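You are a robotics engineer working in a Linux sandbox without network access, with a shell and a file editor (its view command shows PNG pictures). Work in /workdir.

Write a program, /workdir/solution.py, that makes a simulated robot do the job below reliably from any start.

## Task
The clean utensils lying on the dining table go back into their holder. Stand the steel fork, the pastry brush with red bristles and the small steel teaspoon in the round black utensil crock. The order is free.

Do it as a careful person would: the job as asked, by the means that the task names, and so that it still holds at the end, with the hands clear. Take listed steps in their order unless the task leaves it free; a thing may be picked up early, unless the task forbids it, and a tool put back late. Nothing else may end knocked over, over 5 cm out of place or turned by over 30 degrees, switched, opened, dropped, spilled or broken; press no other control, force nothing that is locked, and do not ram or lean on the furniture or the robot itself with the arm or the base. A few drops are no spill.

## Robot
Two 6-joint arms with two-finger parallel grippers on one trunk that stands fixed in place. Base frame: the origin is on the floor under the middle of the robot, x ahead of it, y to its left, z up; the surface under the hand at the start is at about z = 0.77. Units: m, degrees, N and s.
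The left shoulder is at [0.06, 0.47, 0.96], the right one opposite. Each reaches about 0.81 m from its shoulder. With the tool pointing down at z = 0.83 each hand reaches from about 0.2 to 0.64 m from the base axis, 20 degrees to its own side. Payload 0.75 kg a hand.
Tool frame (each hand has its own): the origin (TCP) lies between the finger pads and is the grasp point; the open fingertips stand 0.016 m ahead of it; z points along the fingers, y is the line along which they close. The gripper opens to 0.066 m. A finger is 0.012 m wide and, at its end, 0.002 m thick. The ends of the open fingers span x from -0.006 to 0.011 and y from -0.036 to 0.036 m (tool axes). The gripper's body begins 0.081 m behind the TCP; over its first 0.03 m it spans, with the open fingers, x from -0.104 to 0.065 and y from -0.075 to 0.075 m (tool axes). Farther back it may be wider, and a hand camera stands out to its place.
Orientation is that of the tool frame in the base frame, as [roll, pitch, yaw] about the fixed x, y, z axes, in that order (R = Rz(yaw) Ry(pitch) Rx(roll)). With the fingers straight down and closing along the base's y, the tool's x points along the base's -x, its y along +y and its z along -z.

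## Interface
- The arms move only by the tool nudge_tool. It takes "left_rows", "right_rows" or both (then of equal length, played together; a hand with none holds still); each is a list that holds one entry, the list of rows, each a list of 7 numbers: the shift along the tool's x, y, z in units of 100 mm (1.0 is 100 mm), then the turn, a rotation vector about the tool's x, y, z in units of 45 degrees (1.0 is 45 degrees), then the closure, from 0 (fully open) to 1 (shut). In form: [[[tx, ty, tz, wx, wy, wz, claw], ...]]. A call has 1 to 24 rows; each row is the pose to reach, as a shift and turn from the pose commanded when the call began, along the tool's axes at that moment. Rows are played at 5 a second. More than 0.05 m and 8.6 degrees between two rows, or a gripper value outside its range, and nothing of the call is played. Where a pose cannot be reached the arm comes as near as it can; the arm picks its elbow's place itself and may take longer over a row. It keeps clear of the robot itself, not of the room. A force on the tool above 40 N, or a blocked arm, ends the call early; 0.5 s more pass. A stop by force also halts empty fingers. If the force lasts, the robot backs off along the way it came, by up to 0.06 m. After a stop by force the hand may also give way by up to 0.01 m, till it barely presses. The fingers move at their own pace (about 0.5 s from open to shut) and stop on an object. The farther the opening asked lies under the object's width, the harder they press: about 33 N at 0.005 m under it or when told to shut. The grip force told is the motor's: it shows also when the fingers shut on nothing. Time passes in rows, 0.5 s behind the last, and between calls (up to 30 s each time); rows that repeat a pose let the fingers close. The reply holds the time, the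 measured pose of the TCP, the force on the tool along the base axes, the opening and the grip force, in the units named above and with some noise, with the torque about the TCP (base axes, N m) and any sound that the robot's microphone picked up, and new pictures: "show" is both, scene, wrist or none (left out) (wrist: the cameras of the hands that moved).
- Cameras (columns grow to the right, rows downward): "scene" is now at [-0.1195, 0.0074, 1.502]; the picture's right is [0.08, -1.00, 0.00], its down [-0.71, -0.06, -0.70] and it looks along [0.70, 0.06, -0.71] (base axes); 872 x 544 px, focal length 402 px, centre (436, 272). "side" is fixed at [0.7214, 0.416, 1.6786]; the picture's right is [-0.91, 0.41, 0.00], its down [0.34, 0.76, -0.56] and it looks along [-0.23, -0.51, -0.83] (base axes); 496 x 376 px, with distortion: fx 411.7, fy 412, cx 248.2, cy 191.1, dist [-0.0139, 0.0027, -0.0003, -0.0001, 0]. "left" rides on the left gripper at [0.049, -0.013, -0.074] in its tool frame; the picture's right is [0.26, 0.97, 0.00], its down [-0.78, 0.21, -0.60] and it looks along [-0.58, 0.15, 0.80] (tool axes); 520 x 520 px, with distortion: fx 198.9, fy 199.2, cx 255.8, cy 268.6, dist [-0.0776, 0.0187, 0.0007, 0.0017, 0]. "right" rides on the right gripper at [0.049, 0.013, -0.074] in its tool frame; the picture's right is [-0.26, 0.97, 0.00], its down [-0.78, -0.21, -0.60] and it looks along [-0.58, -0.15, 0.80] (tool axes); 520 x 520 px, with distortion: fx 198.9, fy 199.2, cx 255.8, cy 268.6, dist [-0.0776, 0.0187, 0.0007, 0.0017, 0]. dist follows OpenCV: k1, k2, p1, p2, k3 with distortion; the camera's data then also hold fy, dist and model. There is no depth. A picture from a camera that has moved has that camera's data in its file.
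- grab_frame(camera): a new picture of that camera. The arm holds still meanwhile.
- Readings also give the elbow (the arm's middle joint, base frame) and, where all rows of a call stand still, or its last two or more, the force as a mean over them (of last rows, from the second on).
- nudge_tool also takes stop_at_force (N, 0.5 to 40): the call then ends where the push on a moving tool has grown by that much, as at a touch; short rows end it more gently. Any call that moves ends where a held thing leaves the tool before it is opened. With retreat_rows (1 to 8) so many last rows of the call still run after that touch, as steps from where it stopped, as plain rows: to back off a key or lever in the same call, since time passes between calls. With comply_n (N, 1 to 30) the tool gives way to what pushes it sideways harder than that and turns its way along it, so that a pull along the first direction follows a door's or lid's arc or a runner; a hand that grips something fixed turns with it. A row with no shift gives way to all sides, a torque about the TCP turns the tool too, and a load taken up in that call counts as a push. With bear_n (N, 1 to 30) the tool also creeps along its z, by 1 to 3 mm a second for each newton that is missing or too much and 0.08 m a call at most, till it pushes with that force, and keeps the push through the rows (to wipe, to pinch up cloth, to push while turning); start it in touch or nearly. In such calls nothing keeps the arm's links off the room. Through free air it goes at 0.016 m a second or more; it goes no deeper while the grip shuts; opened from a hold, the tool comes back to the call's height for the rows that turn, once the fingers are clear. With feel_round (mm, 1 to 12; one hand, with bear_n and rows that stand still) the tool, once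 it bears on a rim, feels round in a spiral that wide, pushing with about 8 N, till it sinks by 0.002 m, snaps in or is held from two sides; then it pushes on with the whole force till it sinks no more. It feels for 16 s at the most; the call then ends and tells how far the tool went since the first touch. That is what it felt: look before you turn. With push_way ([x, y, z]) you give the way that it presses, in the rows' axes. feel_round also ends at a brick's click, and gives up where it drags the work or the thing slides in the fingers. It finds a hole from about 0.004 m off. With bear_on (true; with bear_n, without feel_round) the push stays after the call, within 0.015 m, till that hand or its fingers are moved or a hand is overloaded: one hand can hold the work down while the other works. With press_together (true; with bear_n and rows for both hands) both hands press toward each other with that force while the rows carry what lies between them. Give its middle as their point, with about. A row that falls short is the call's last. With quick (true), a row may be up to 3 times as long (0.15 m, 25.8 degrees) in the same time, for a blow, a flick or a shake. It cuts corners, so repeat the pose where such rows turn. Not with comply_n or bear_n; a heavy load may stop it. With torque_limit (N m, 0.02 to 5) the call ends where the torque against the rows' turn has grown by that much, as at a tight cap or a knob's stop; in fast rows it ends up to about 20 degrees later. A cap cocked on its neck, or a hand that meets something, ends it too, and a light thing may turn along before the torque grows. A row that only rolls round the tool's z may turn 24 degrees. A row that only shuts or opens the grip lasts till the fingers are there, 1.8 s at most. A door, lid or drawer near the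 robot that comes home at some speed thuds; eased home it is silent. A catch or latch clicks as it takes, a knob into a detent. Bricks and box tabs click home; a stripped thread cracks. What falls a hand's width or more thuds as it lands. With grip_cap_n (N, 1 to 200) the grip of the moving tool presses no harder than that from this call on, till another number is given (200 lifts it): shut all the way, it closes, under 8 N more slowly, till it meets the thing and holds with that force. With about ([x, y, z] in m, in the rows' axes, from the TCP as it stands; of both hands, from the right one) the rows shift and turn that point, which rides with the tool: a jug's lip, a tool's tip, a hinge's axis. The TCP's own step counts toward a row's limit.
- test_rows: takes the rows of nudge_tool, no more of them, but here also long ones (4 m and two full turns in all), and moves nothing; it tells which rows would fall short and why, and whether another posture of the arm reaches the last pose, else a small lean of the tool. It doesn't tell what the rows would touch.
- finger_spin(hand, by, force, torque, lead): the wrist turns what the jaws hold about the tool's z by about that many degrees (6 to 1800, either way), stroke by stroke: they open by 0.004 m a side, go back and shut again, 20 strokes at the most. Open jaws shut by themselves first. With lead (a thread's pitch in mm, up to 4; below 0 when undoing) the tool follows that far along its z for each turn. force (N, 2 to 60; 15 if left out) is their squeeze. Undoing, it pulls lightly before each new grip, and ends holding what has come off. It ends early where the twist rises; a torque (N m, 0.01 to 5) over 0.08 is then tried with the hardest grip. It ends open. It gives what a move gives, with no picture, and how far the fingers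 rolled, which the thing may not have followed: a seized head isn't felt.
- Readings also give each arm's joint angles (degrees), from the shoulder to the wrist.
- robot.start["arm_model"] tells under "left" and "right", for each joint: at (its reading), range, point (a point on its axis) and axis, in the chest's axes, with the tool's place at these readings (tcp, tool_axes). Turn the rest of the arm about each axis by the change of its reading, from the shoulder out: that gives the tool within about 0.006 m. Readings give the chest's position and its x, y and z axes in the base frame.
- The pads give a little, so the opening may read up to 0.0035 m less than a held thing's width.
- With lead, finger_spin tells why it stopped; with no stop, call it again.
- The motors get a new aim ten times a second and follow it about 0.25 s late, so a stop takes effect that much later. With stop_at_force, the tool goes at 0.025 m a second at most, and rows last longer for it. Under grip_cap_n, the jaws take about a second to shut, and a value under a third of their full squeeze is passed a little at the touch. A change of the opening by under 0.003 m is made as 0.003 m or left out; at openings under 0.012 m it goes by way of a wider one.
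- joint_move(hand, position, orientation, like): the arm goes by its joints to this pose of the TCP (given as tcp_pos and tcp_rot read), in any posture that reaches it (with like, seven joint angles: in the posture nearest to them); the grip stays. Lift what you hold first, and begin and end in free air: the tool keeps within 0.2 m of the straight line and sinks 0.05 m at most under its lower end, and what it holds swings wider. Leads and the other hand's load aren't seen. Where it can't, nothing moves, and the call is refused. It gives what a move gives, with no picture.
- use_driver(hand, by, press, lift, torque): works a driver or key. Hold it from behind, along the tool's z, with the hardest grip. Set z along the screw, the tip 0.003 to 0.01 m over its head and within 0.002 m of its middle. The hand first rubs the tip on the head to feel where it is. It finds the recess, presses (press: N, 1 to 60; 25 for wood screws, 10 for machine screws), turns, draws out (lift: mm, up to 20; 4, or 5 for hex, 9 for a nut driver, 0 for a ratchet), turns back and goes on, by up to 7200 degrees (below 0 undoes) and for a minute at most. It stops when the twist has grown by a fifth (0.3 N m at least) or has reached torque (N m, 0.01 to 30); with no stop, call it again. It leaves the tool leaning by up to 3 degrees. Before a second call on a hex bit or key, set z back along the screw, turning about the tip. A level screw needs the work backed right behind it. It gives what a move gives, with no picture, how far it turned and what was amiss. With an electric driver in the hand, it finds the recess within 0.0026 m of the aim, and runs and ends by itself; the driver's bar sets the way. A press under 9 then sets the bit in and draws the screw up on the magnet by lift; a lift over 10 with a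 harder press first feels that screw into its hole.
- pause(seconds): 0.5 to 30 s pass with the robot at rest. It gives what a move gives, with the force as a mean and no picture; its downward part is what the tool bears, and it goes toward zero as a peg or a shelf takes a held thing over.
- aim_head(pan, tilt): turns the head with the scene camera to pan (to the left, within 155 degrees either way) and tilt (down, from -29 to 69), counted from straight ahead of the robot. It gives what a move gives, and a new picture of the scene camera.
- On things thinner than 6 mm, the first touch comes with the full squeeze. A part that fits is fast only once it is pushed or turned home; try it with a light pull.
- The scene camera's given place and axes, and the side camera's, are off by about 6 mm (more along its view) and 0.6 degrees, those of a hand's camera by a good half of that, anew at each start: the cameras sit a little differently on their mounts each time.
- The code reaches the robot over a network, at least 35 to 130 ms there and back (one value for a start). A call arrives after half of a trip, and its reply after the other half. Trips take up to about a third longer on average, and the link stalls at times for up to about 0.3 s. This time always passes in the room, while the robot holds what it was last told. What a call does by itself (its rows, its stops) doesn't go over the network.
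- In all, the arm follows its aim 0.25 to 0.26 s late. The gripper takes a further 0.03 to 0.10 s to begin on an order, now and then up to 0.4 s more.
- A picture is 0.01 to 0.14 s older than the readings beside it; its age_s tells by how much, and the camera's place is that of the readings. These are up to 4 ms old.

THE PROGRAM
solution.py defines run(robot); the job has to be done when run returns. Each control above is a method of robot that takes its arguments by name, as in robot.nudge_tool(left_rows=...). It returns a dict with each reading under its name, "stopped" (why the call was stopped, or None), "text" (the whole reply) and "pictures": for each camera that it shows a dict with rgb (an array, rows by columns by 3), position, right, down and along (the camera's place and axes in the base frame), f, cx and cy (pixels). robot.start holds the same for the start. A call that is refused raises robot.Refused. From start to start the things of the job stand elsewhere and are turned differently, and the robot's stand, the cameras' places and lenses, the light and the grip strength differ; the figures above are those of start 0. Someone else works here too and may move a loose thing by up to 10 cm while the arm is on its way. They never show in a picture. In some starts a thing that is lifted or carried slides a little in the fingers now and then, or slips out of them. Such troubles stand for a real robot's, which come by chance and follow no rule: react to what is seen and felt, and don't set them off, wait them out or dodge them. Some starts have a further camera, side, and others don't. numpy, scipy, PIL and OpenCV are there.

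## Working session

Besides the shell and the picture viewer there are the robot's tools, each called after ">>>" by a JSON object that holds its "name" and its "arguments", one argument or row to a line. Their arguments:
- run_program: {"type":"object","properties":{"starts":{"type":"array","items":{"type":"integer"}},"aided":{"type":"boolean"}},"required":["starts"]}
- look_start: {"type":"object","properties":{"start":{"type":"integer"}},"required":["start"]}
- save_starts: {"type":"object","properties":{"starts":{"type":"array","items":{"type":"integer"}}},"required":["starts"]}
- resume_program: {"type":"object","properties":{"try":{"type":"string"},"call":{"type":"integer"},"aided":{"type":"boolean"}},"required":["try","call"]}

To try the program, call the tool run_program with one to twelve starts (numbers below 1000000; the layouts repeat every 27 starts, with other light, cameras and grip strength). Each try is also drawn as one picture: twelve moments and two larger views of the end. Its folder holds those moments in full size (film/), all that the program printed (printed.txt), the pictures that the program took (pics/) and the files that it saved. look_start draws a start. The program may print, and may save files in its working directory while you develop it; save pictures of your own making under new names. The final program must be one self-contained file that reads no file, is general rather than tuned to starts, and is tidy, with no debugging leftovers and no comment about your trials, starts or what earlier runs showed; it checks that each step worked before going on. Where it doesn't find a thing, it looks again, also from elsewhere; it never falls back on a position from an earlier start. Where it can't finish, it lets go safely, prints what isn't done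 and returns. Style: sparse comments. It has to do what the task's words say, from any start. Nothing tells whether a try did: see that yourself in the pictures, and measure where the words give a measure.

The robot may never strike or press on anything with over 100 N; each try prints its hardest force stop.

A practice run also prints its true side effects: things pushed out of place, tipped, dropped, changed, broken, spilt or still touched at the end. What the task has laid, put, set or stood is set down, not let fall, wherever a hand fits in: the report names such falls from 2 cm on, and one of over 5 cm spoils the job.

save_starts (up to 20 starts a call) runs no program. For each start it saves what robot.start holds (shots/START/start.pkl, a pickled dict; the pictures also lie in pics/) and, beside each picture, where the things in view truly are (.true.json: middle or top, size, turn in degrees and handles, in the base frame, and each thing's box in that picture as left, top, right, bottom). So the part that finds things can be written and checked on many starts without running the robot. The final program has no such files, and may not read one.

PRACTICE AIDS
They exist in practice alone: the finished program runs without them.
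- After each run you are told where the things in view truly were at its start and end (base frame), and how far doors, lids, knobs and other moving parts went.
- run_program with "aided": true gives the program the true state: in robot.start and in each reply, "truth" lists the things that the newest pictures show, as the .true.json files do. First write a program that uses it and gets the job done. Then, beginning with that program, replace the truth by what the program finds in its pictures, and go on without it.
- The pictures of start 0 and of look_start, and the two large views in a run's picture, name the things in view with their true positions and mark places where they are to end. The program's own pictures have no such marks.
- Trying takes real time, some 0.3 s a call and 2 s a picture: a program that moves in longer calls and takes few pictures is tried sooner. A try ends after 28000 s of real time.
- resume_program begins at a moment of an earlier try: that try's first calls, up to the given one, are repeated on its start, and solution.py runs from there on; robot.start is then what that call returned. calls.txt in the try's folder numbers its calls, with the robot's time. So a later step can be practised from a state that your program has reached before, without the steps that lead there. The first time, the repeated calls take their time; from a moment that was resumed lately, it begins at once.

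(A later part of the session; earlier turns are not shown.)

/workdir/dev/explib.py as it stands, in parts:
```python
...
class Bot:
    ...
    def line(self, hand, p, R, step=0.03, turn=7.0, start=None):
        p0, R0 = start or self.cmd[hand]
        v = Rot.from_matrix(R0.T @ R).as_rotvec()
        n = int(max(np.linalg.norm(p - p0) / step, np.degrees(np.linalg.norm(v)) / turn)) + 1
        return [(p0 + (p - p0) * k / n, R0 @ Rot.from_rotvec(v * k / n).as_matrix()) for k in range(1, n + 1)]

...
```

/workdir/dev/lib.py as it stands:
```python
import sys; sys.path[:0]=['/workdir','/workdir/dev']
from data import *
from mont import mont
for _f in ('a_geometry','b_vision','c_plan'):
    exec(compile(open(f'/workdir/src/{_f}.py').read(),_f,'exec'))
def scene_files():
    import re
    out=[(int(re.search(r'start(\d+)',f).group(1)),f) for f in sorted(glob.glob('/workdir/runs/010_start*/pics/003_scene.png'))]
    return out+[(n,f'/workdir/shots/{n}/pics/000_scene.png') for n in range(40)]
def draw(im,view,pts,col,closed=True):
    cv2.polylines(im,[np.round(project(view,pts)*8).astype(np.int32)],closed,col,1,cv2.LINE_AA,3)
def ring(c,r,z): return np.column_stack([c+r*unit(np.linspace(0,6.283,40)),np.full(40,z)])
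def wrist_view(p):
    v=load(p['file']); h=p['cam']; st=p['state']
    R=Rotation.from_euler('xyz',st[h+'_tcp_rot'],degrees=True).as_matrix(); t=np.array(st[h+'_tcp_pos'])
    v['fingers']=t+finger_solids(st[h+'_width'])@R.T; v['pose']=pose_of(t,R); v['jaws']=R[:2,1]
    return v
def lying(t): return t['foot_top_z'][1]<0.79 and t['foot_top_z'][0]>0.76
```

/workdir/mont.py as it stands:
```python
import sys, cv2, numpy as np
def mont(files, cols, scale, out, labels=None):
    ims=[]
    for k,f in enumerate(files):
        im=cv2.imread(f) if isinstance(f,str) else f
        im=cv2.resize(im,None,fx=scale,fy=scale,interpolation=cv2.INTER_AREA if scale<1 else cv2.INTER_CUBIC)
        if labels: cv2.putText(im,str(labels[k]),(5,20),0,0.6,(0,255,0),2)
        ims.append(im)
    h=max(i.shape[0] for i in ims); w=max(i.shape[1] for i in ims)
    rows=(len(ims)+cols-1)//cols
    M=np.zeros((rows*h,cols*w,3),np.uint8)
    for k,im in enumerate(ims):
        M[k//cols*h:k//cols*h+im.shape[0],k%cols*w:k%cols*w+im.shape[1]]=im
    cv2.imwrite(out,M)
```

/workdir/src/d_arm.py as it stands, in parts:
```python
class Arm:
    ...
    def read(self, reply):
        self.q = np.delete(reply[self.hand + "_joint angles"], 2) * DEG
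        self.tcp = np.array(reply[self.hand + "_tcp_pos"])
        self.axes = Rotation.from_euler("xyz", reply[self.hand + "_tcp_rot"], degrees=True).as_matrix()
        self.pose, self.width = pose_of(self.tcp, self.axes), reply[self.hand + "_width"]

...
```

View /workdir/runs/051_start710/film.png

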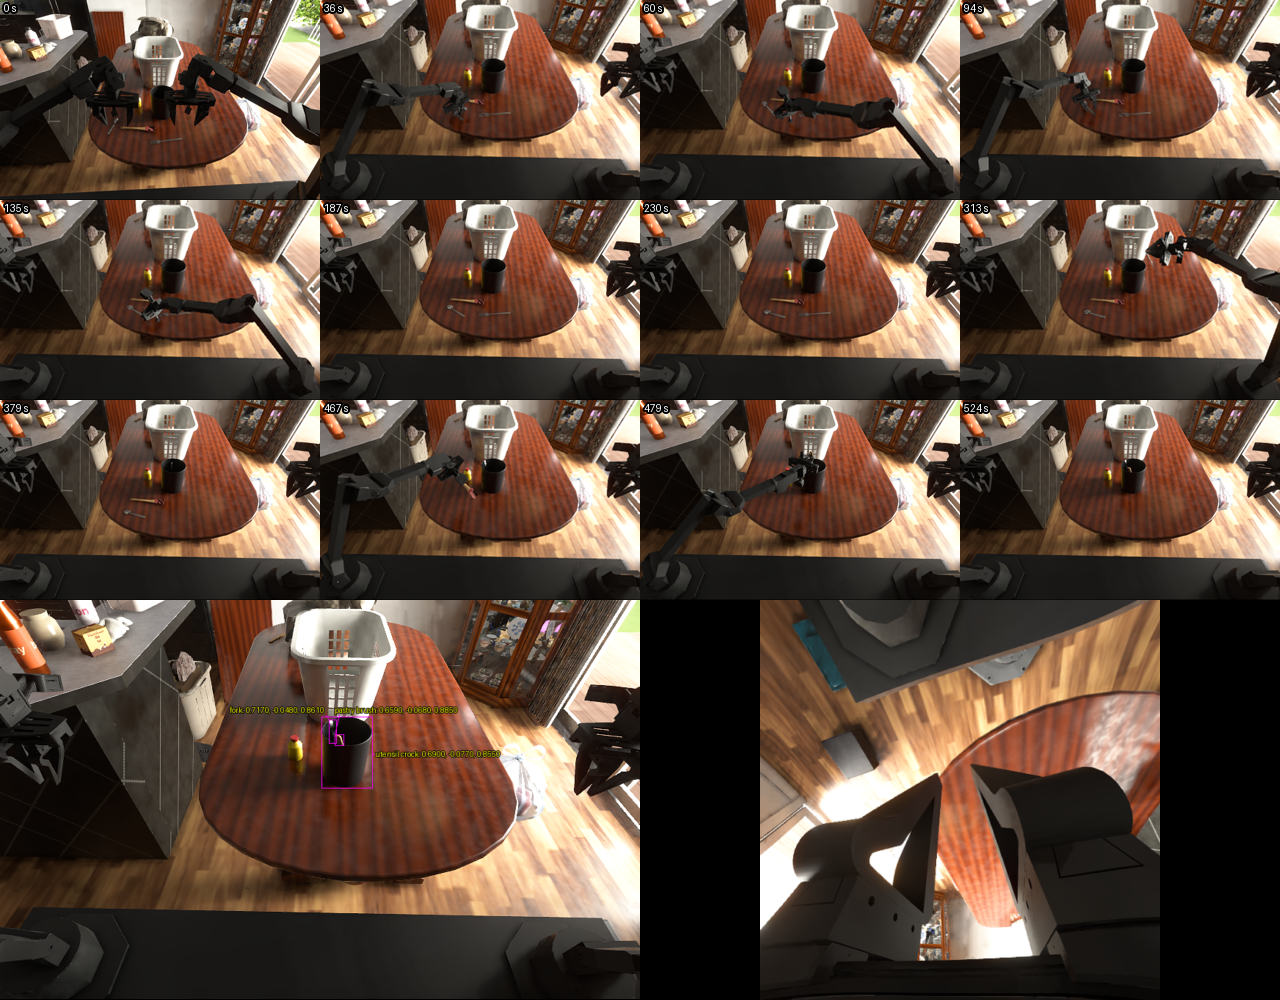

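View /workdir/runs/051_start703/film.png

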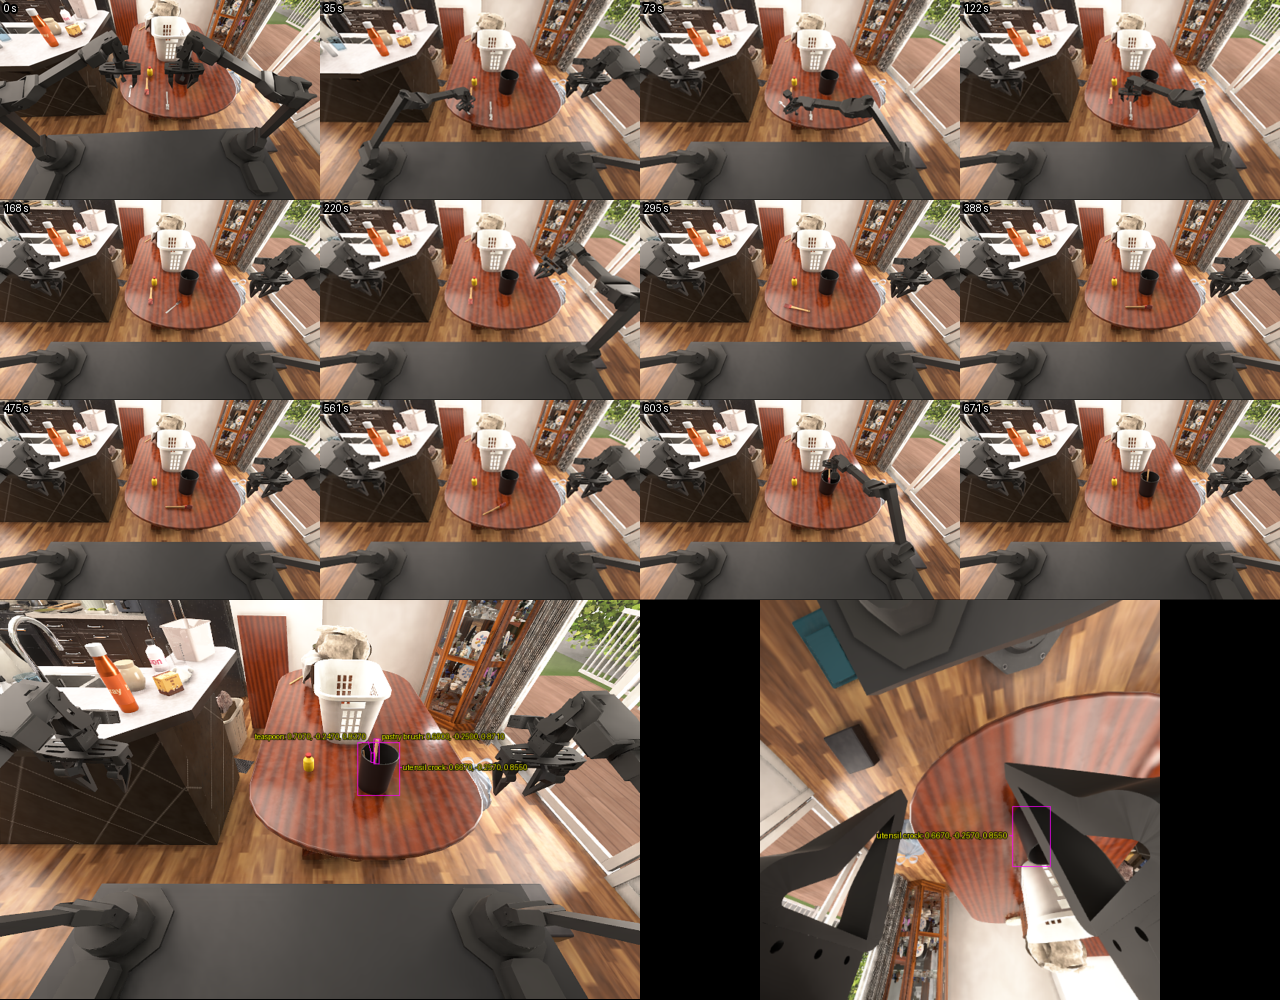

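```bash
cd /workdir; cat dev/tr.sh; cat tmp/w.py; ls runs/051_start710 runs/051_start710/pics | head -150; head -30 runs/051_start710/calls.txt; ls dev tmp
```

```text
#!/bin/sh
# usage: tr.sh run from to
awk -v a=$2 -v b=$3 '/^[0-9]/{n=$1} n>=a&&n<=b' /workdir/runs/$1/trace.txt | sed -e 's/grab_frame {.camera.: .\(.\)[a-z]*.}/pic-\1/; s/aim_head {[^}]*}//; s/; the commanded pose.*//; s/ *[0-9.]*s$//; s/(the readings.*//; s/rows /r/; s/^\([0-9]*\) \(stand\|relay\|survey\)>\(pick>\)\?/\1 /' | awk '/^ /{printf " miss%s", substr($0,14); next} {printf "\n%s", $0} END{print ""}' | sed -e 's/deg.*//; s/  */ /g' | cut -c1-210
exec(open('/workdir/dev/lib.py').read())
P=run_pictures('runs/'+sys.argv[1]); a,b=map(int,sys.argv[2:4])
ims=[cv2.imread(p['file']) if p['cam']!='scene' else cv2.resize(cv2.imread(p['file'])[20:280,380:640],(520,520)) for p in P if a<=p['n']<=b]
print([(p['n'],p['cam']) for p in P if a<=p['n']<=b])
cv2.imwrite('tmp/m.png',cv2.resize(np.hstack(ims),None,fx=0.8,fy=0.8,interpolation=cv2.INTER_AREA))
runs/051_start710:
calls.txt
film
film.png
pics
printed.txt
solution.py

runs/051_start710/pics:
000_left.json
000_left.png
000_right.json
000_right.png
000_scene.json
000_scene.png
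000_side.json
000_side.png
003_scene.json
003_scene.png
006_left.json
006_left.png
008_left.json
008_left.png
015_left.json
015_left.png
031_scene.json
031_scene.png
035_right.json
035_right.png
038_right.json
038_right.png
046_right.json
046_right.png
055_scene.json
055_scene.png
058_left.json
058_left.png
060_left.json
060_left.png
067_left.json
067_left.png
082_scene.json
082_scene.png
086_right.json
086_right.png
088_right.json
088_right.png
096_right.json
096_right.png
104_scene.json
104_scene.png
108_right.json
108_right.png
110_right.json
110_right.png
118_right.json
118_right.png
126_scene.json
126_scene.png
130_left.json
130_left.png
132_left.json
132_left.png
138_left.json
138_left.png
152_scene.json
152_scene.png
155_right.json
155_right.png
158_right.json
158_right.png
165_right.json
165_right.png
174_scene.json
174_scene.png
176_right.json
176_right.png
178_right.json
178_right.png
186_right.json
186_right.png
194_right.json
194_right.png
203_scene.json
203_scene.png
205_right.json
205_right.png
206_scene.json
206_scene.png
208_right.json
208_right.png
217_scene.json
217_scene.png
220_right.json
220_right.png
222_right.json
222_right.png
230_right.json
230_right.png
237_scene.json
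237_scene.png
240_right.json
240_right.png
242_right.json
242_right.png
252_right.json
252_right.png
258_scene.json
258_scene.png
260_right.json
260_right.png
261_scene.json
261_scene.png
263_right.json
263_right.png
270_scene.json
270_scene.png
273_left.json
273_left.png
275_left.json
275_left.png
280_left.json
280_left.png
287_scene.json
287_scene.png
289_left.json
289_left.png
290_scene.json
290_scene.png
292_left.json
292_left.png
308_scene.json
308_scene.png
1 1.9 s joint_move
2 3.7 s joint_move
3 4.9 s aim_head
4 12.4 s nudge_tool
5 12.5 s grab_frame
6 15.6 s nudge_tool
7 15.7 s grab_frame
8 16.9 s nudge_tool
9 18.4 s nudge_tool
10 19.5 s nudge_tool
11 20.7 s nudge_tool
12 21.7 s nudge_tool
13 21.8 s grab_frame
14 23.4 s nudge_tool
15 25.6 s nudge_tool
16 30.6 s nudge_tool
17 33.6 s nudge_tool
18 34.8 s nudge_tool
19 36.0 s nudge_tool
20 37.0 s nudge_tool
21 38.4 s nudge_tool
22 40.8 s nudge_tool
23 45.0 s nudge_tool
24 45.8 s joint_move
25 46.9 s aim_head
26 53.4 s nudge_tool
27 56.6 s nudge_tool
28 56.7 s grab_frame
29 59.7 s nudge_tool
30 59.8 s grab_frame
dev:
aided.py
cam.py
data.py
e1.py
e10.py
e11.py
e12.py
e13.py
e14.py
e15.py
e2.py
e3.py
e4.py
e5.py
e6.py
e7.py
e8.py
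e9.py
ed.py
explib.py
explib2.py
harness.py
held.py
hist.py
j.py
kin.py
land.py
lib.py
rimset.py
rooms.pkl
tr.sh
v.sh
x1.py

tmp:
c0.txt
c1.py
c1.txt
c2.py
c3.py
c4.py
c5.py
cal.pkl
cal.py
cal2.py
cal3.pkl
cal3.py
cal4.py
cl.py
cl2.py
cl3.py
close.pkl
cmp.py
cr.py
dr.py
dr2.py
dr2.txt
e1.py
e2.py
e3.py
e4.py
e5.py
e6.py
end1.py
end2.py
end3.py
ends.pkl
f1.py
f2.py
g1.py
h1.py
h1.txt
h2.py
held_te.pkl
ins.py
l1.py
l1.txt
land_all.txt
m.png
m1.png
m2.png
m3.png
mc.pkl
mc.py
mc.txt
mc2.py
mc2a.txt
mc2b.txt
mi.py
ms.py
mv.py
o1.py
o2.py
o3.py
p1.py
p2.out
p2.py
p3.py
p5.py
p6.py
pa.txt
pb.txt
q1.py
q2.py
q3.py
q4.py
q5.py
r1.py
r2.py
r3.py
reg.py
rimset.pkl
sh.py
t.py
te_rel.py
unused.py
v1.py
v2.py
v3.py
v4.py
v5.py
v6.py
v7.py
v8.py
v9.py
w.py
```

```bash
cd /workdir && cat dev/lib.py | head -60; cat runs/051_start710/printed.txt; grep -v "nudge_tool$" runs/051_start710/calls.txt | tr '\n' ';' | cut -c1-3000; cat runs/051_start710/pics/046_right.json
```

```text
import sys; sys.path[:0]=['/workdir','/workdir/dev']
from data import *
from mont import mont
for _f in ('a_geometry','b_vision','c_plan'):
    exec(compile(open(f'/workdir/src/{_f}.py').read(),_f,'exec'))
def scene_files():
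    import re
    out=[(int(re.search(r'start(\d+)',f).group(1)),f) for f in sorted(glob.glob('/workdir/runs/010_start*/pics/003_scene.png'))]
    return out+[(n,f'/workdir/shots/{n}/pics/000_scene.png') for n in range(40)]
def draw(im,view,pts,col,closed=True):
    cv2.polylines(im,[np.round(project(view,pts)*8).astype(np.int32)],closed,col,1,cv2.LINE_AA,3)
def ring(c,r,z): return np.column_stack([c+r*unit(np.linspace(0,6.283,40)),np.full(40,z)])
def wrist_view(p):
    v=load(p['file']); h=p['cam']; st=p['state']
    R=Rotation.from_euler('xyz',st[h+'_tcp_rot'],degrees=True).as_matrix(); t=np.array(st[h+'_tcp_pos'])
    v['fingers']=t+finger_solids(st[h+'_width'])@R.T; v['pose']=pose_of(t,R); v['jaws']=R[:2,1]
    return v
def lying(t): return t['foot_top_z'][1]<0.79 and t['foot_top_z'][0]>0.76
teaspoon: the fingers missed it
teaspoon: the fingers missed it
teaspoon: the fingers missed it
teaspoon: the fingers missed it
teaspoon: the fingers missed it
The teaspoon, the fork and the pastry brush are in the crock.
1 1.9 s joint_move;2 3.7 s joint_move;3 4.9 s aim_head;5 12.5 s grab_frame;7 15.7 s grab_frame;13 21.8 s grab_frame;24 45.8 s joint_move;25 46.9 s aim_head;28 56.7 s grab_frame;30 59.8 s grab_frame;37 67.3 s grab_frame;43 79.7 s joint_move;44 80.8 s aim_head;46 87.8 s grab_frame;48 90.8 s grab_frame;54 97.2 s grab_frame;65 118.7 s joint_move;66 119.8 s aim_head;69 128.1 s grab_frame;71 131.1 s grab_frame;78 138.6 s grab_frame;84 151.1 s joint_move;85 152.2 s aim_head;88 161.7 s grab_frame;90 165.8 s grab_frame;97 173.3 s grab_frame;103 185.9 s joint_move;104 187.0 s aim_head;107 197.6 s grab_frame;109 200.9 s grab_frame;115 207.1 s grab_frame;126 229.3 s joint_move;127 230.4 s aim_head;130 239.8 s grab_frame;132 243.4 s grab_frame;139 252.2 s grab_frame;146 265.5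 s joint_move;147 266.6 s aim_head;149 274.0 s grab_frame;151 277.2 s grab_frame;158 284.6 s grab_frame;166 294.6 s grab_frame;173 317.6 s grab_frame;175 321.6 s grab_frame;176 321.9 s grab_frame;178 324.2 s grab_frame;185 342.8 s joint_move;186 343.9 s aim_head;189 353.2 s grab_frame;191 356.6 s grab_frame;198 365.7 s grab_frame;204 377.7 s joint_move;205 378.8 s aim_head;208 387.6 s grab_frame;210 390.7 s grab_frame;219 400.7 s grab_frame;225 419.5 s grab_frame;227 422.3 s grab_frame;228 422.4 s grab_frame;230 424.2 s grab_frame;236 438.1 s joint_move;237 439.2 s aim_head;240 448.7 s grab_frame;242 451.8 s grab_frame;247 458.4 s grab_frame;253 475.1 s grab_frame;255 478.8 s grab_frame;256 479.0 s grab_frame;258 481.8 s grab_frame;272 522.8 s joint_move;273 523.9 s aim_head;
{"position": [0.3471, 0.0505, 0.8197], "right": [-0.4825, 0.8627, 0.1513], "down": [0.3493, 0.0311, 0.9364], "along": [0.8032, 0.5047, -0.3164], "f": 198.9, "cx": 255.8, "cy": 268.6, "fy": 199.2, "dist": [-0.0776, 0.0187, 0.0007, 0.0017, 0], "model": "radial", "age_s": 0.051}
```

```bash
cd /workdir && cat > tmp/mm.py <<'E'
import sys,glob,cv2,numpy as np,os
run=sys.argv[1]; a,b=map(int,sys.argv[2:4]); cols=int(sys.argv[4]) if len(sys.argv)>4 else 4
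ims=[]
for f in sorted(glob.glob(f'runs/{run}/pics/*.png')):
    n,cam=os.path.basename(f)[:-4].split('_')
    if a<=int(n)<=b:
        im=cv2.imread(f)
        if cam=='scene': im=im[60:400,280:620]
        im=cv2.resize(im,(400,400),interpolation=cv2.INTER_AREA)
        cv2.putText(im,n+cam,(5,20),0,0.7,(0,255,255),2); ims.append(im)
while len(ims)%cols: ims.append(np.zeros_like(ims[0]))
cv2.imwrite('tmp/m.png',np.vstack([np.hstack(ims[i:i+cols]) for i in range(0,len(ims),cols)]))
E
python3 tmp/mm.py 051_start710 3 130
```

```text
(no output)
```

View /workdir/tmp/m.png

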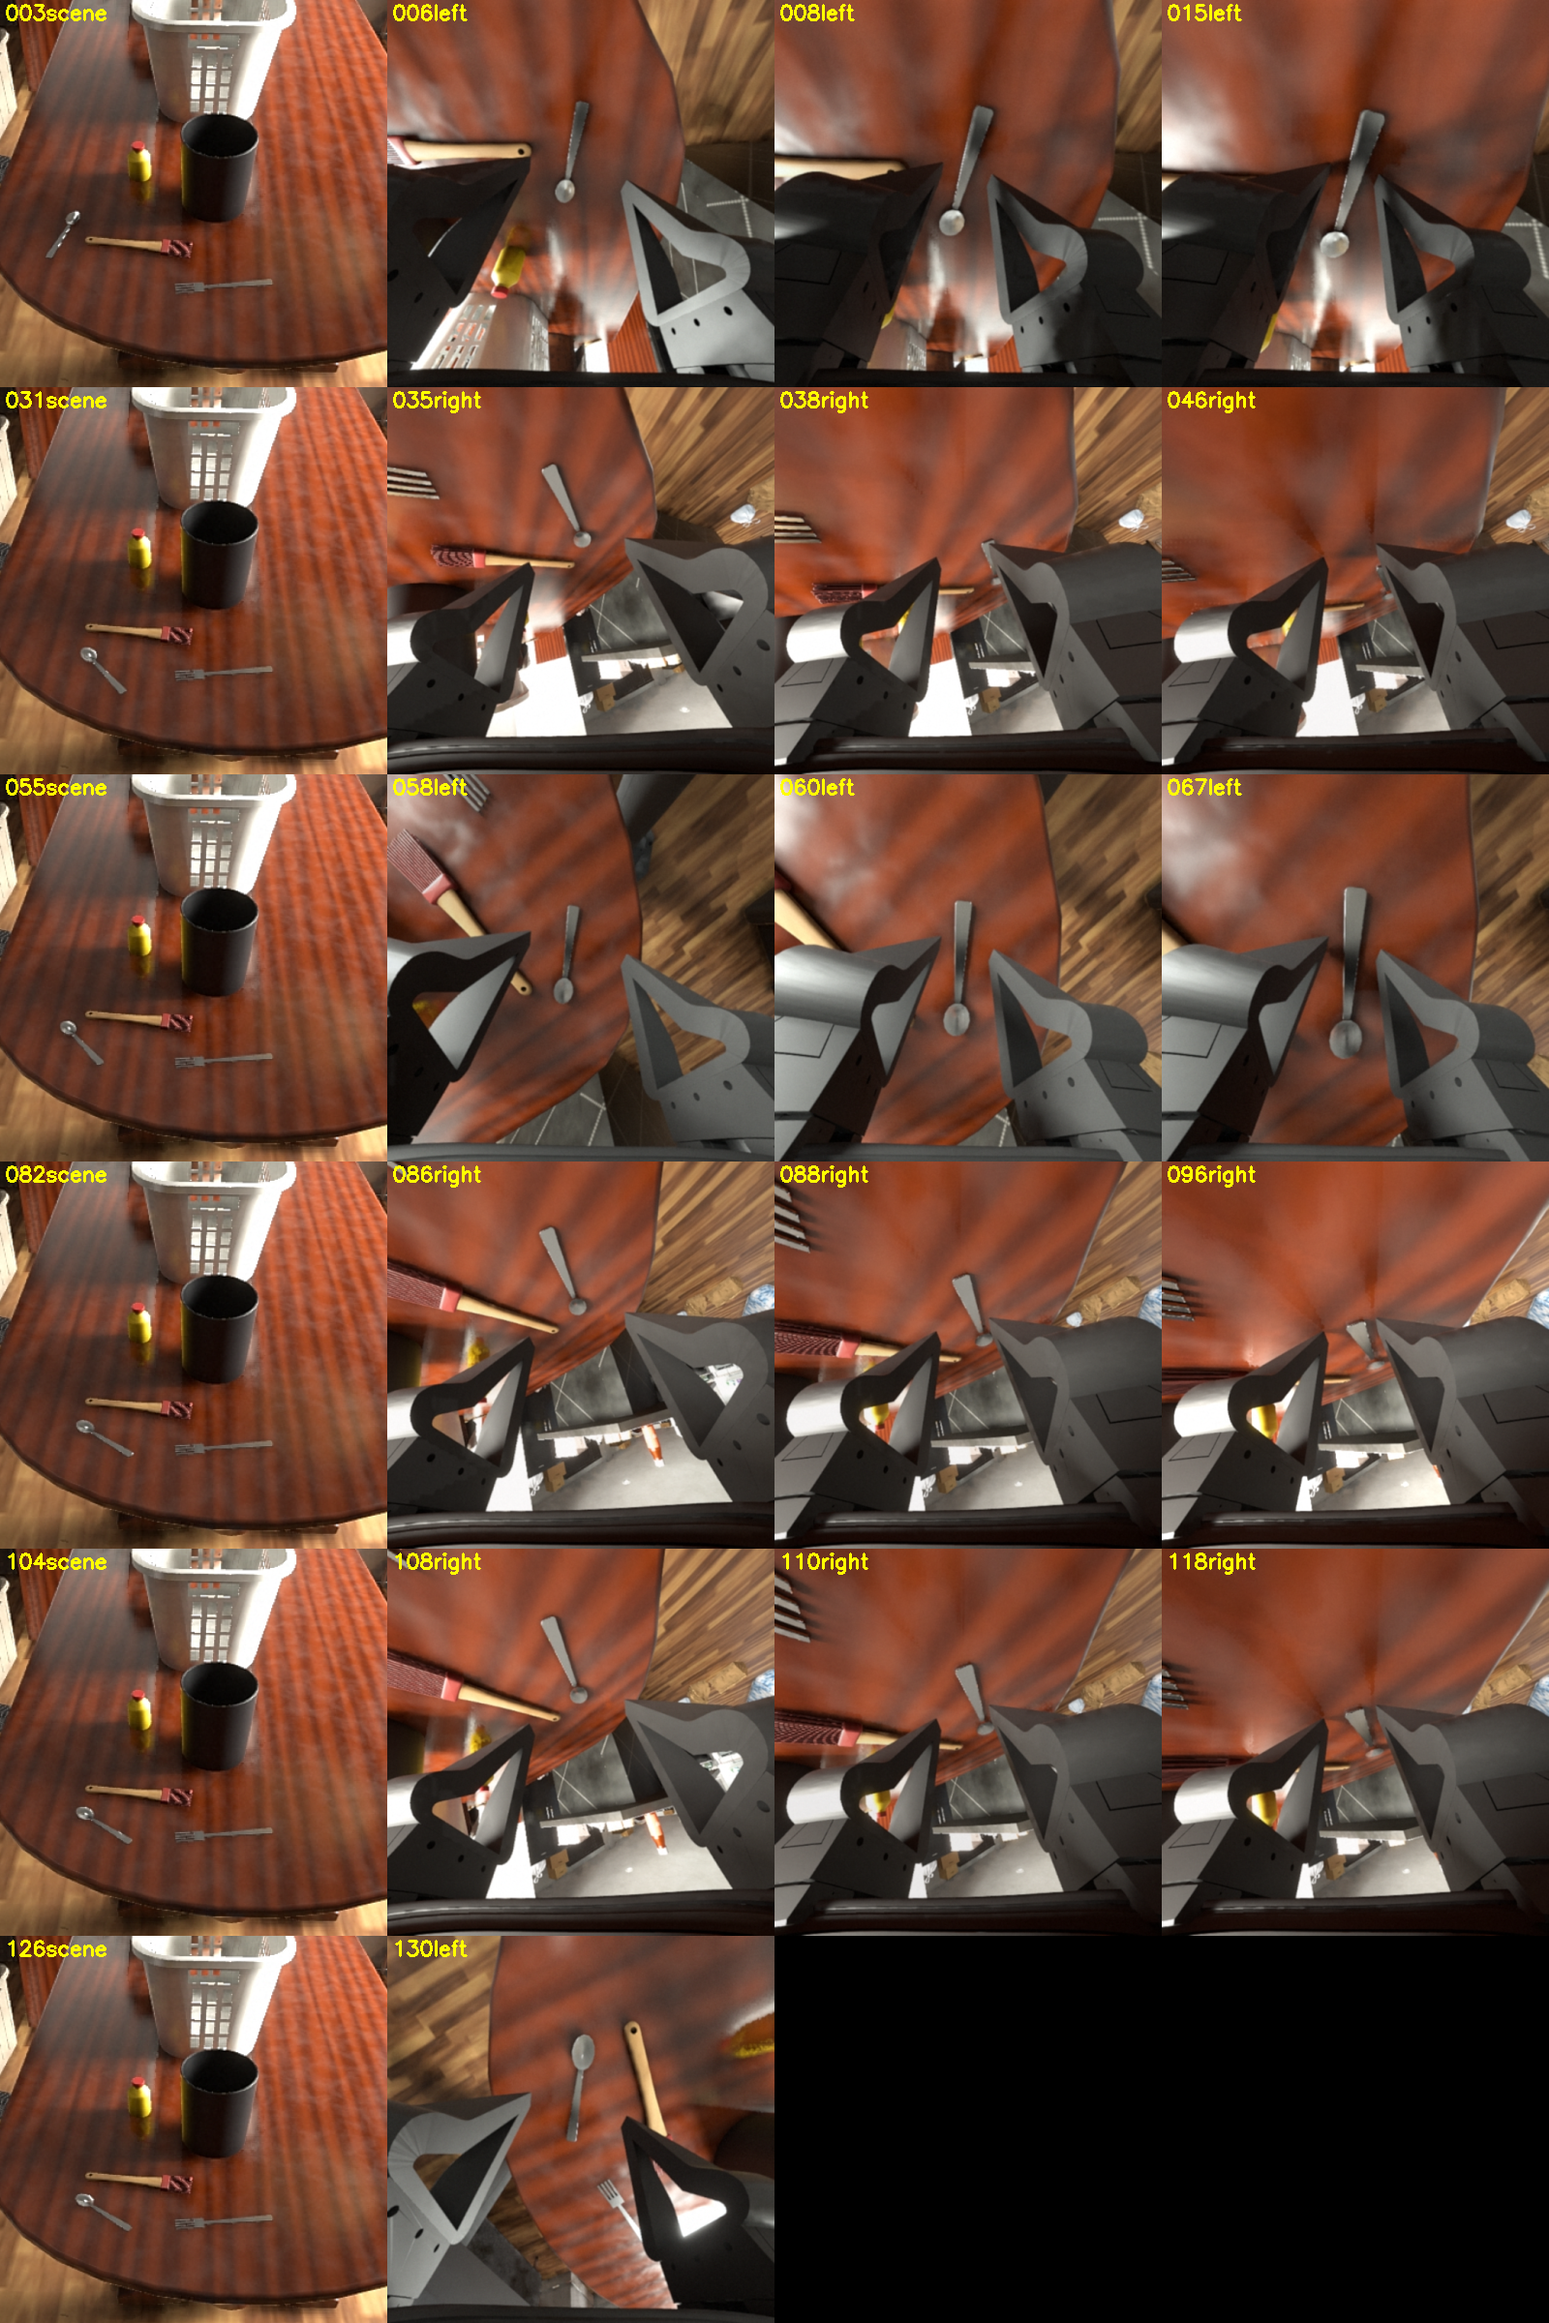

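```bash
cd /workdir && python3 tmp/mm.py 051_start710 217 270 4
```

```text
(no output)
```

View /workdir/tmp/m.png

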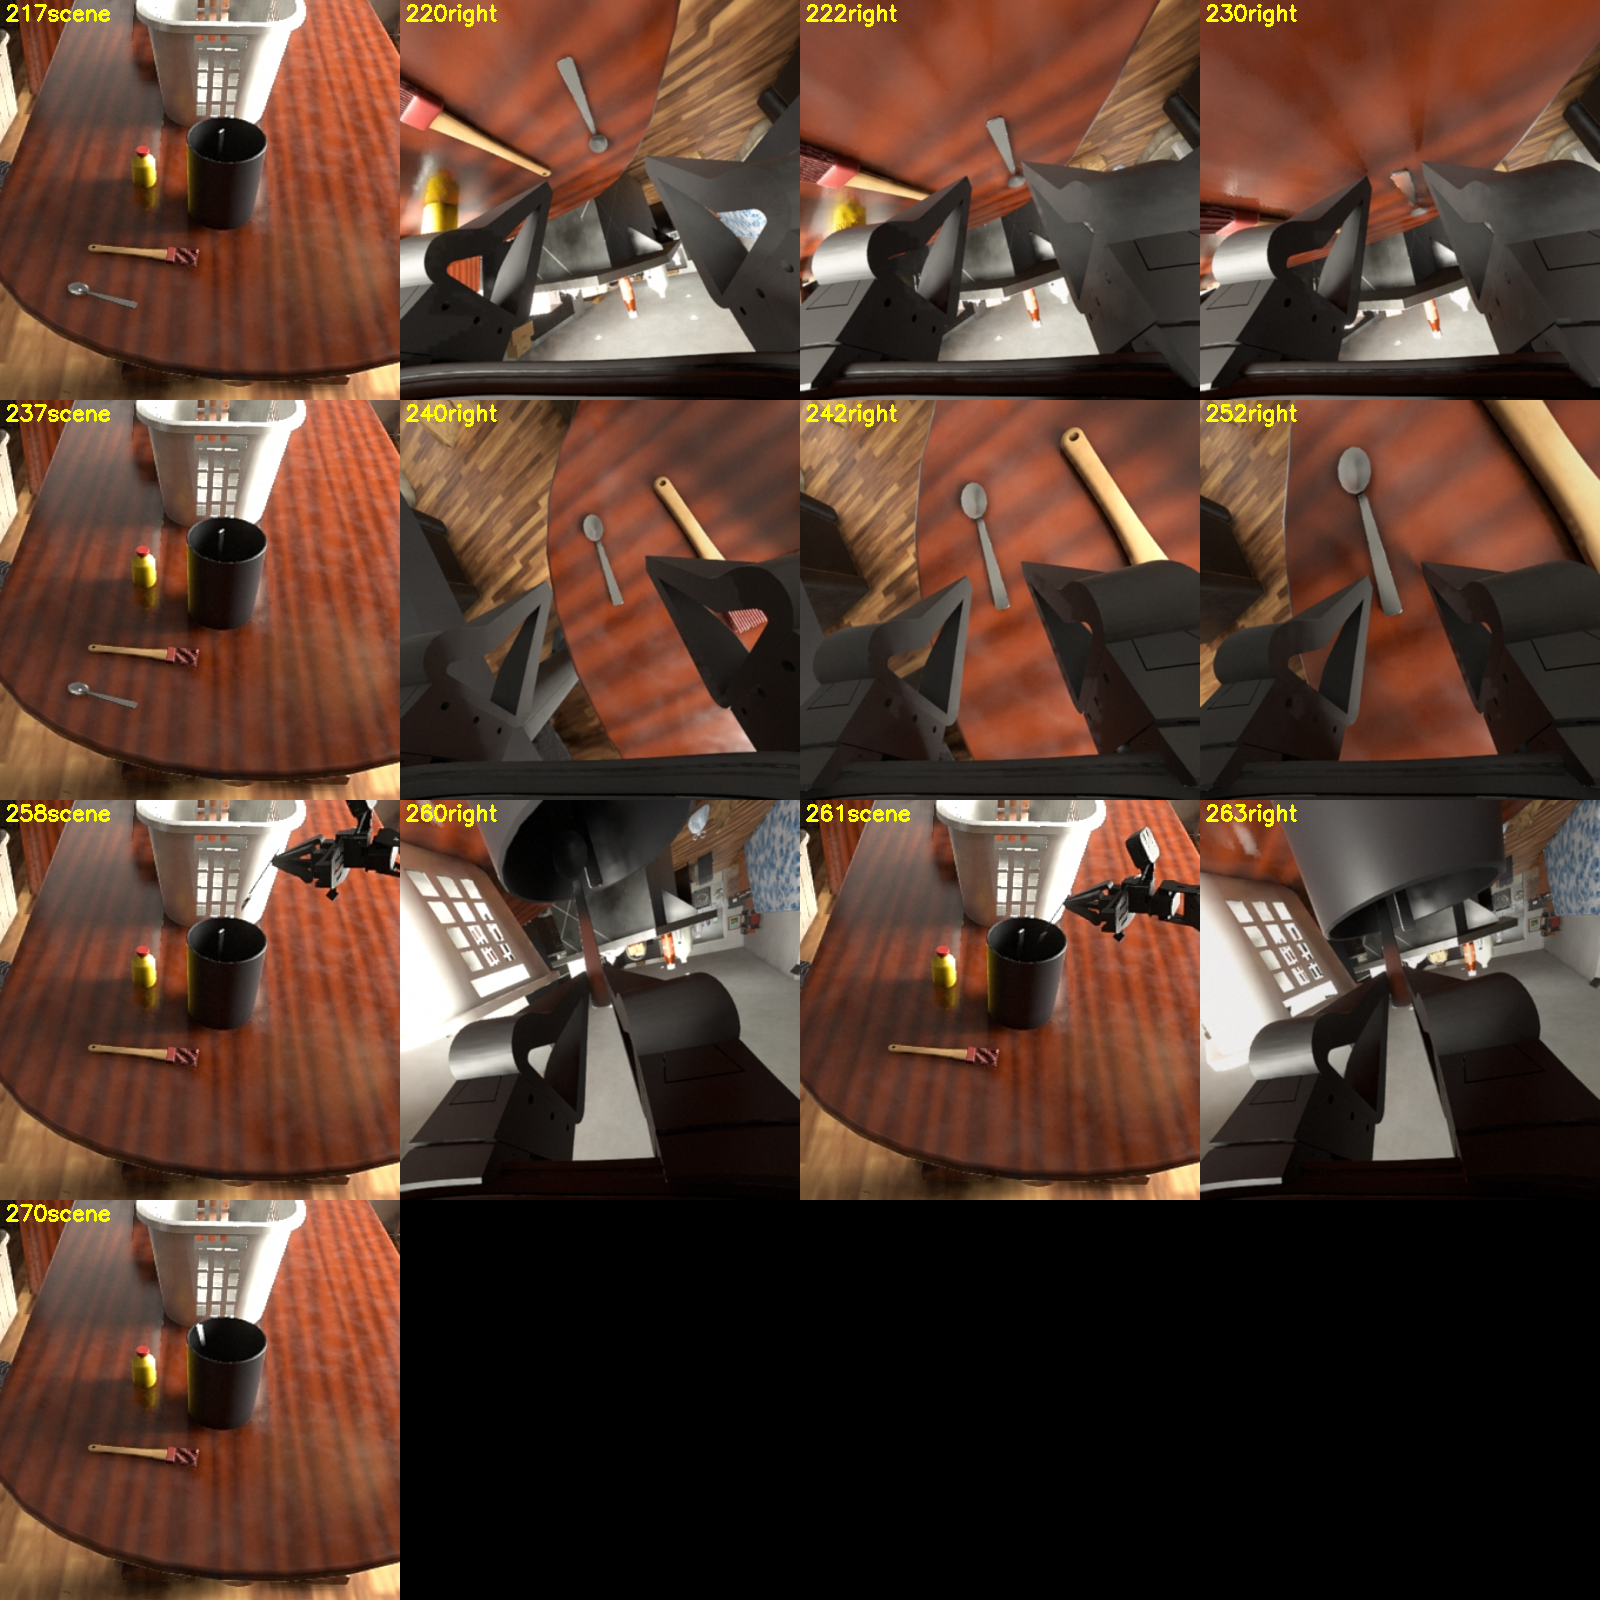

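```bash
cd /workdir && head -50 tmp/cal3.py; echo ------; cat tmp/cal4.py; echo -----; cat dev/data.py; echo ----; cat dev/cam.py | head -50; cat tmp/ins.py
```

```text
exec(open('/workdir/dev/lib.py').read())
import inspect,os
src=open('src/b_vision.py').read(); i=src.index('def find_rim'); j=src.index('def outline_of')
exec(src[i:j].replace("return place if np.nansum(shown) > 16 and np.nanmean(shown) > 0.5 else None","return place,np.nansum(shown),np.nanmean(shown),shown"))
R=pickle.load(open('tmp/cal.pkl','rb')); out=[]
def prior(x,k=0.7): return x['sc']-k*np.median([np.clip(o,-.02,.02) for h,o in x['hist']],0)-[0.004,0]
for r in sorted(glob.glob('runs/024*')+glob.glob('runs/029*')+glob.glob('runs/03[01]*')):
    P=run_pictures(r); L=pickle.load(open(r+'/log.pkl','rb'))
    for k,p in enumerate(P):
        if 'debug_look' not in p['where']: continue
        hold=[e['data']['release'][1] for e in L[:p['n']] if 'release' in e.get('data',{})][-1]
        X=[x for x in R if x['run']==r[-3:] and x['name']==hold['name']]
        if not X or r[-3:] in ('319',): continue
        x=X[-1]; looks=[q for q in P[:k] if 'rim' in q.get('data',{})][-2:]
        for i,q in enumerate(looks):
            v=wrist_view(q); f=find_rim(v,prior(x))
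            if f is None: continue
            truth=x['true']+x['handerr']; ah=np.sign(v['pose'][4])*unit(v['pose'][3]); Bm=np.array([ah,[-ah[1],ah[0]]])
            out.append(dict(i=i,tilt=v['pose'][4]/DEG,sum=f[1],mean=f[2],err=Bm@(f[0][:2]-truth),perr=Bm@(prior(x)-truth),z=f[0][2],run=r[-3:],n=q['n'],name=hold['name']))
pickle.dump(out,open('tmp/cal3.pkl','wb'))
------
import pickle,numpy as np
O=pickle.load(open('tmp/cal3.pkl','rb'))
def show(t,S):
    if not S: return
    a=np.array([o['err'] for o in S])*1e3; p=np.array([o['perr'] for o in S])*1e3
    print('%-22s n%3d rim mean %s sd %s max %.0f | prior mean %s sd %s'%(t,len(a),a.mean(0).round(1),a.std(0).round(1),np.linalg.norm(a,axis=1).max(),p.mean(0).round(1),p.std(0).round(1)),'| fused',[np.sqrt(((w*a+(1-w)*p)**2).sum(1).mean()).round(1) for w in (0,.3,.5,.7,1)])
for lo,hi in ((0,10),(10,16),(16,22),(22,30),(30,45),(45,200)):
    show('sum %d-%d neg'%(lo,hi),[o for o in O if lo<=o['sum']<hi and o['tilt']<0 and o['mean']>0.5]); show('sum %d-%d pos'%(lo,hi),[o for o in O if lo<=o['sum']<hi and o['tilt']>0 and o['mean']>0.5])
show('low mean',[o for o in O if o['mean']<=0.5])
-----
import json, glob, pickle, cv2, numpy as np
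def load(f):
    c = json.load(open(f[:-4] + ".json"))
    c = {k: (np.array(v) if isinstance(v, list) else v) for k, v in c.items()}
    c["rgb"] = cv2.imread(f)[..., ::-1].copy()
    return c
def layout(n):
    T = {}
    for f in glob.glob(f'/workdir/shots/{n % 27}/pics/*.true.json'):
        for t in json.load(open(f))['things']: T[t['name']] = t
    return T
def run_pictures(run):
    """(log entry, file, last truth dict) for each picture the program took."""
    import os
    L = pickle.load(open(run + '/log.pkl', 'rb'))
    files = sorted(f for f in glob.glob(run + '/pics/*.png') if not os.path.basename(f).startswith('000'))
    shots = [e for e in L if e['name'] in ('grab_frame', 'aim_head')]
    out = []
    if len(files) > len(shots): files = files[-len(shots):]
    for e, f in zip(shots, files):
        cam = e['kw'].get('camera', 'scene')
        assert f.endswith(cam + '.png'), (f, cam)
        T = e['reply'].get('truth') or []
        T = T['things'] if isinstance(T, dict) else T
        prev = [x for x in L[:e['n']] if 'left_tcp_pos' in x['reply']]
        out.append(dict(e, file=f, cam=cam, truth={t['name']: t for t in T}, state=prev[-1]['reply'] if prev else None))
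    return out
----
import cv2


def project(cam, pts):
    d = np.asarray(pts, float) - cam["position"]
    z = np.maximum(d @ cam["along"], 1e-3)
    x, y = d @ cam["right"] / z, d @ cam["down"] / z
    if "dist" in cam:
        k1, k2, p1, p2, k3 = cam["dist"]
        r2 = np.minimum(x * x + y * y, 9.0)
        g = 1 + r2 * (k1 + r2 * (k2 + r2 * k3))
        x, y = x * g + 2 * p1 * x * y + p2 * (r2 + 2 * x * x), y * g + p1 * (r2 + 2 * y * y) + 2 * p2 * x * y
    return np.stack([cam["f"] * x + cam["cx"], cam.get("fy", cam["f"]) * y + cam["cy"]], -1)


def rays(cam, uv):
    K = np.array([[cam["f"], 0, cam["cx"]], [0, cam.get("fy", cam["f"]), cam["cy"]], [0, 0, 1]])
    n = cv2.undistortPoints(np.asarray(uv, float).reshape(-1, 1, 2), K, np.asarray(cam.get("dist", np.zeros(5)), float))[:, 0]
    d = n[:, :1] * cam["right"] + n[:, 1:] * cam["down"] + cam["along"]
    return d / np.linalg.norm(d, axis=1, keepdims=True)


def on_plane(cam, uv, z):
    d = rays(cam, uv)
    return cam["position"] + d * ((z - cam["position"][2]) / d[:, 2:])
exec(open('/workdir/src/a_geometry.py').read())
H=hull_points(RELEASE_OPENING,True); print(H.shape, hull_points(0.03).shape)
for r in [0.47,0.55,0.6,0.65,0.68,0.70,0.72,0.74,0.755,0.78]:
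    c=shoulder('right')[:2]+r*unit(0.4)
    out=[]
    for e in (-0.03,-0.02,-0.01,0,0.01,0.02):
        th,z=grid(np.arange(0,66,2.5)*DEG,np.arange(0.896,0.95,0.002))
        P=poses(c+e*unit(0.4),z,0.4,th)
        ok=reachable('right',P)
        g=gap_to_rim(placed('right',inverse('right',P),H),c).min(-1)
        ok&=g>0.007
        if ok.any():
            k=np.argmin(np.where(ok,z+th*1e-3,9)); out.append(f"e{e*100:+.0f}: th{th[k]/DEG:4.1f} drop{(z[k]-0.896)*1000:3.0f}")
        else: out.append('      none       ')
    print(r,' | '.join(out))
```

```bash
cd /workdir && cat > tmp/ft.py <<'E'
exec(open('/workdir/dev/lib.py').read())
import json
ims=[]
for n in range(700,712):
    row=[]
    for cam in ('right',):
        fs=sorted(glob.glob(f'runs/051_start{n}/pics/*_{cam}.png'))
        f=fs[1]
        im=cv2.imread(f)
        c=im[170:290,150:370]
        c=cv2.resize(c,None,fx=2,fy=2,interpolation=cv2.INTER_CUBIC)
        for y in range(170,290,10): cv2.line(c,(0,(y-170)*2),(8,(y-170)*2),(0,255,255))
        cv2.line(c,(0,(230-170)*2),(440,(230-170)*2),(0,255,0)); cv2.line(c,((256-150)*2,0),((256-150)*2,240),(0,255,0))
        cv2.putText(c,f'{n} {f[-13:-4]}',(5,20),0,0.6,(0,255,255),2)
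        ims.append(c)
cv2.imwrite('tmp/m.png',np.vstack([np.hstack(ims[i:i+3]) for i in range(0,12,3)]))
E
python3 tmp/ft.py
```

```text
(no output)
```

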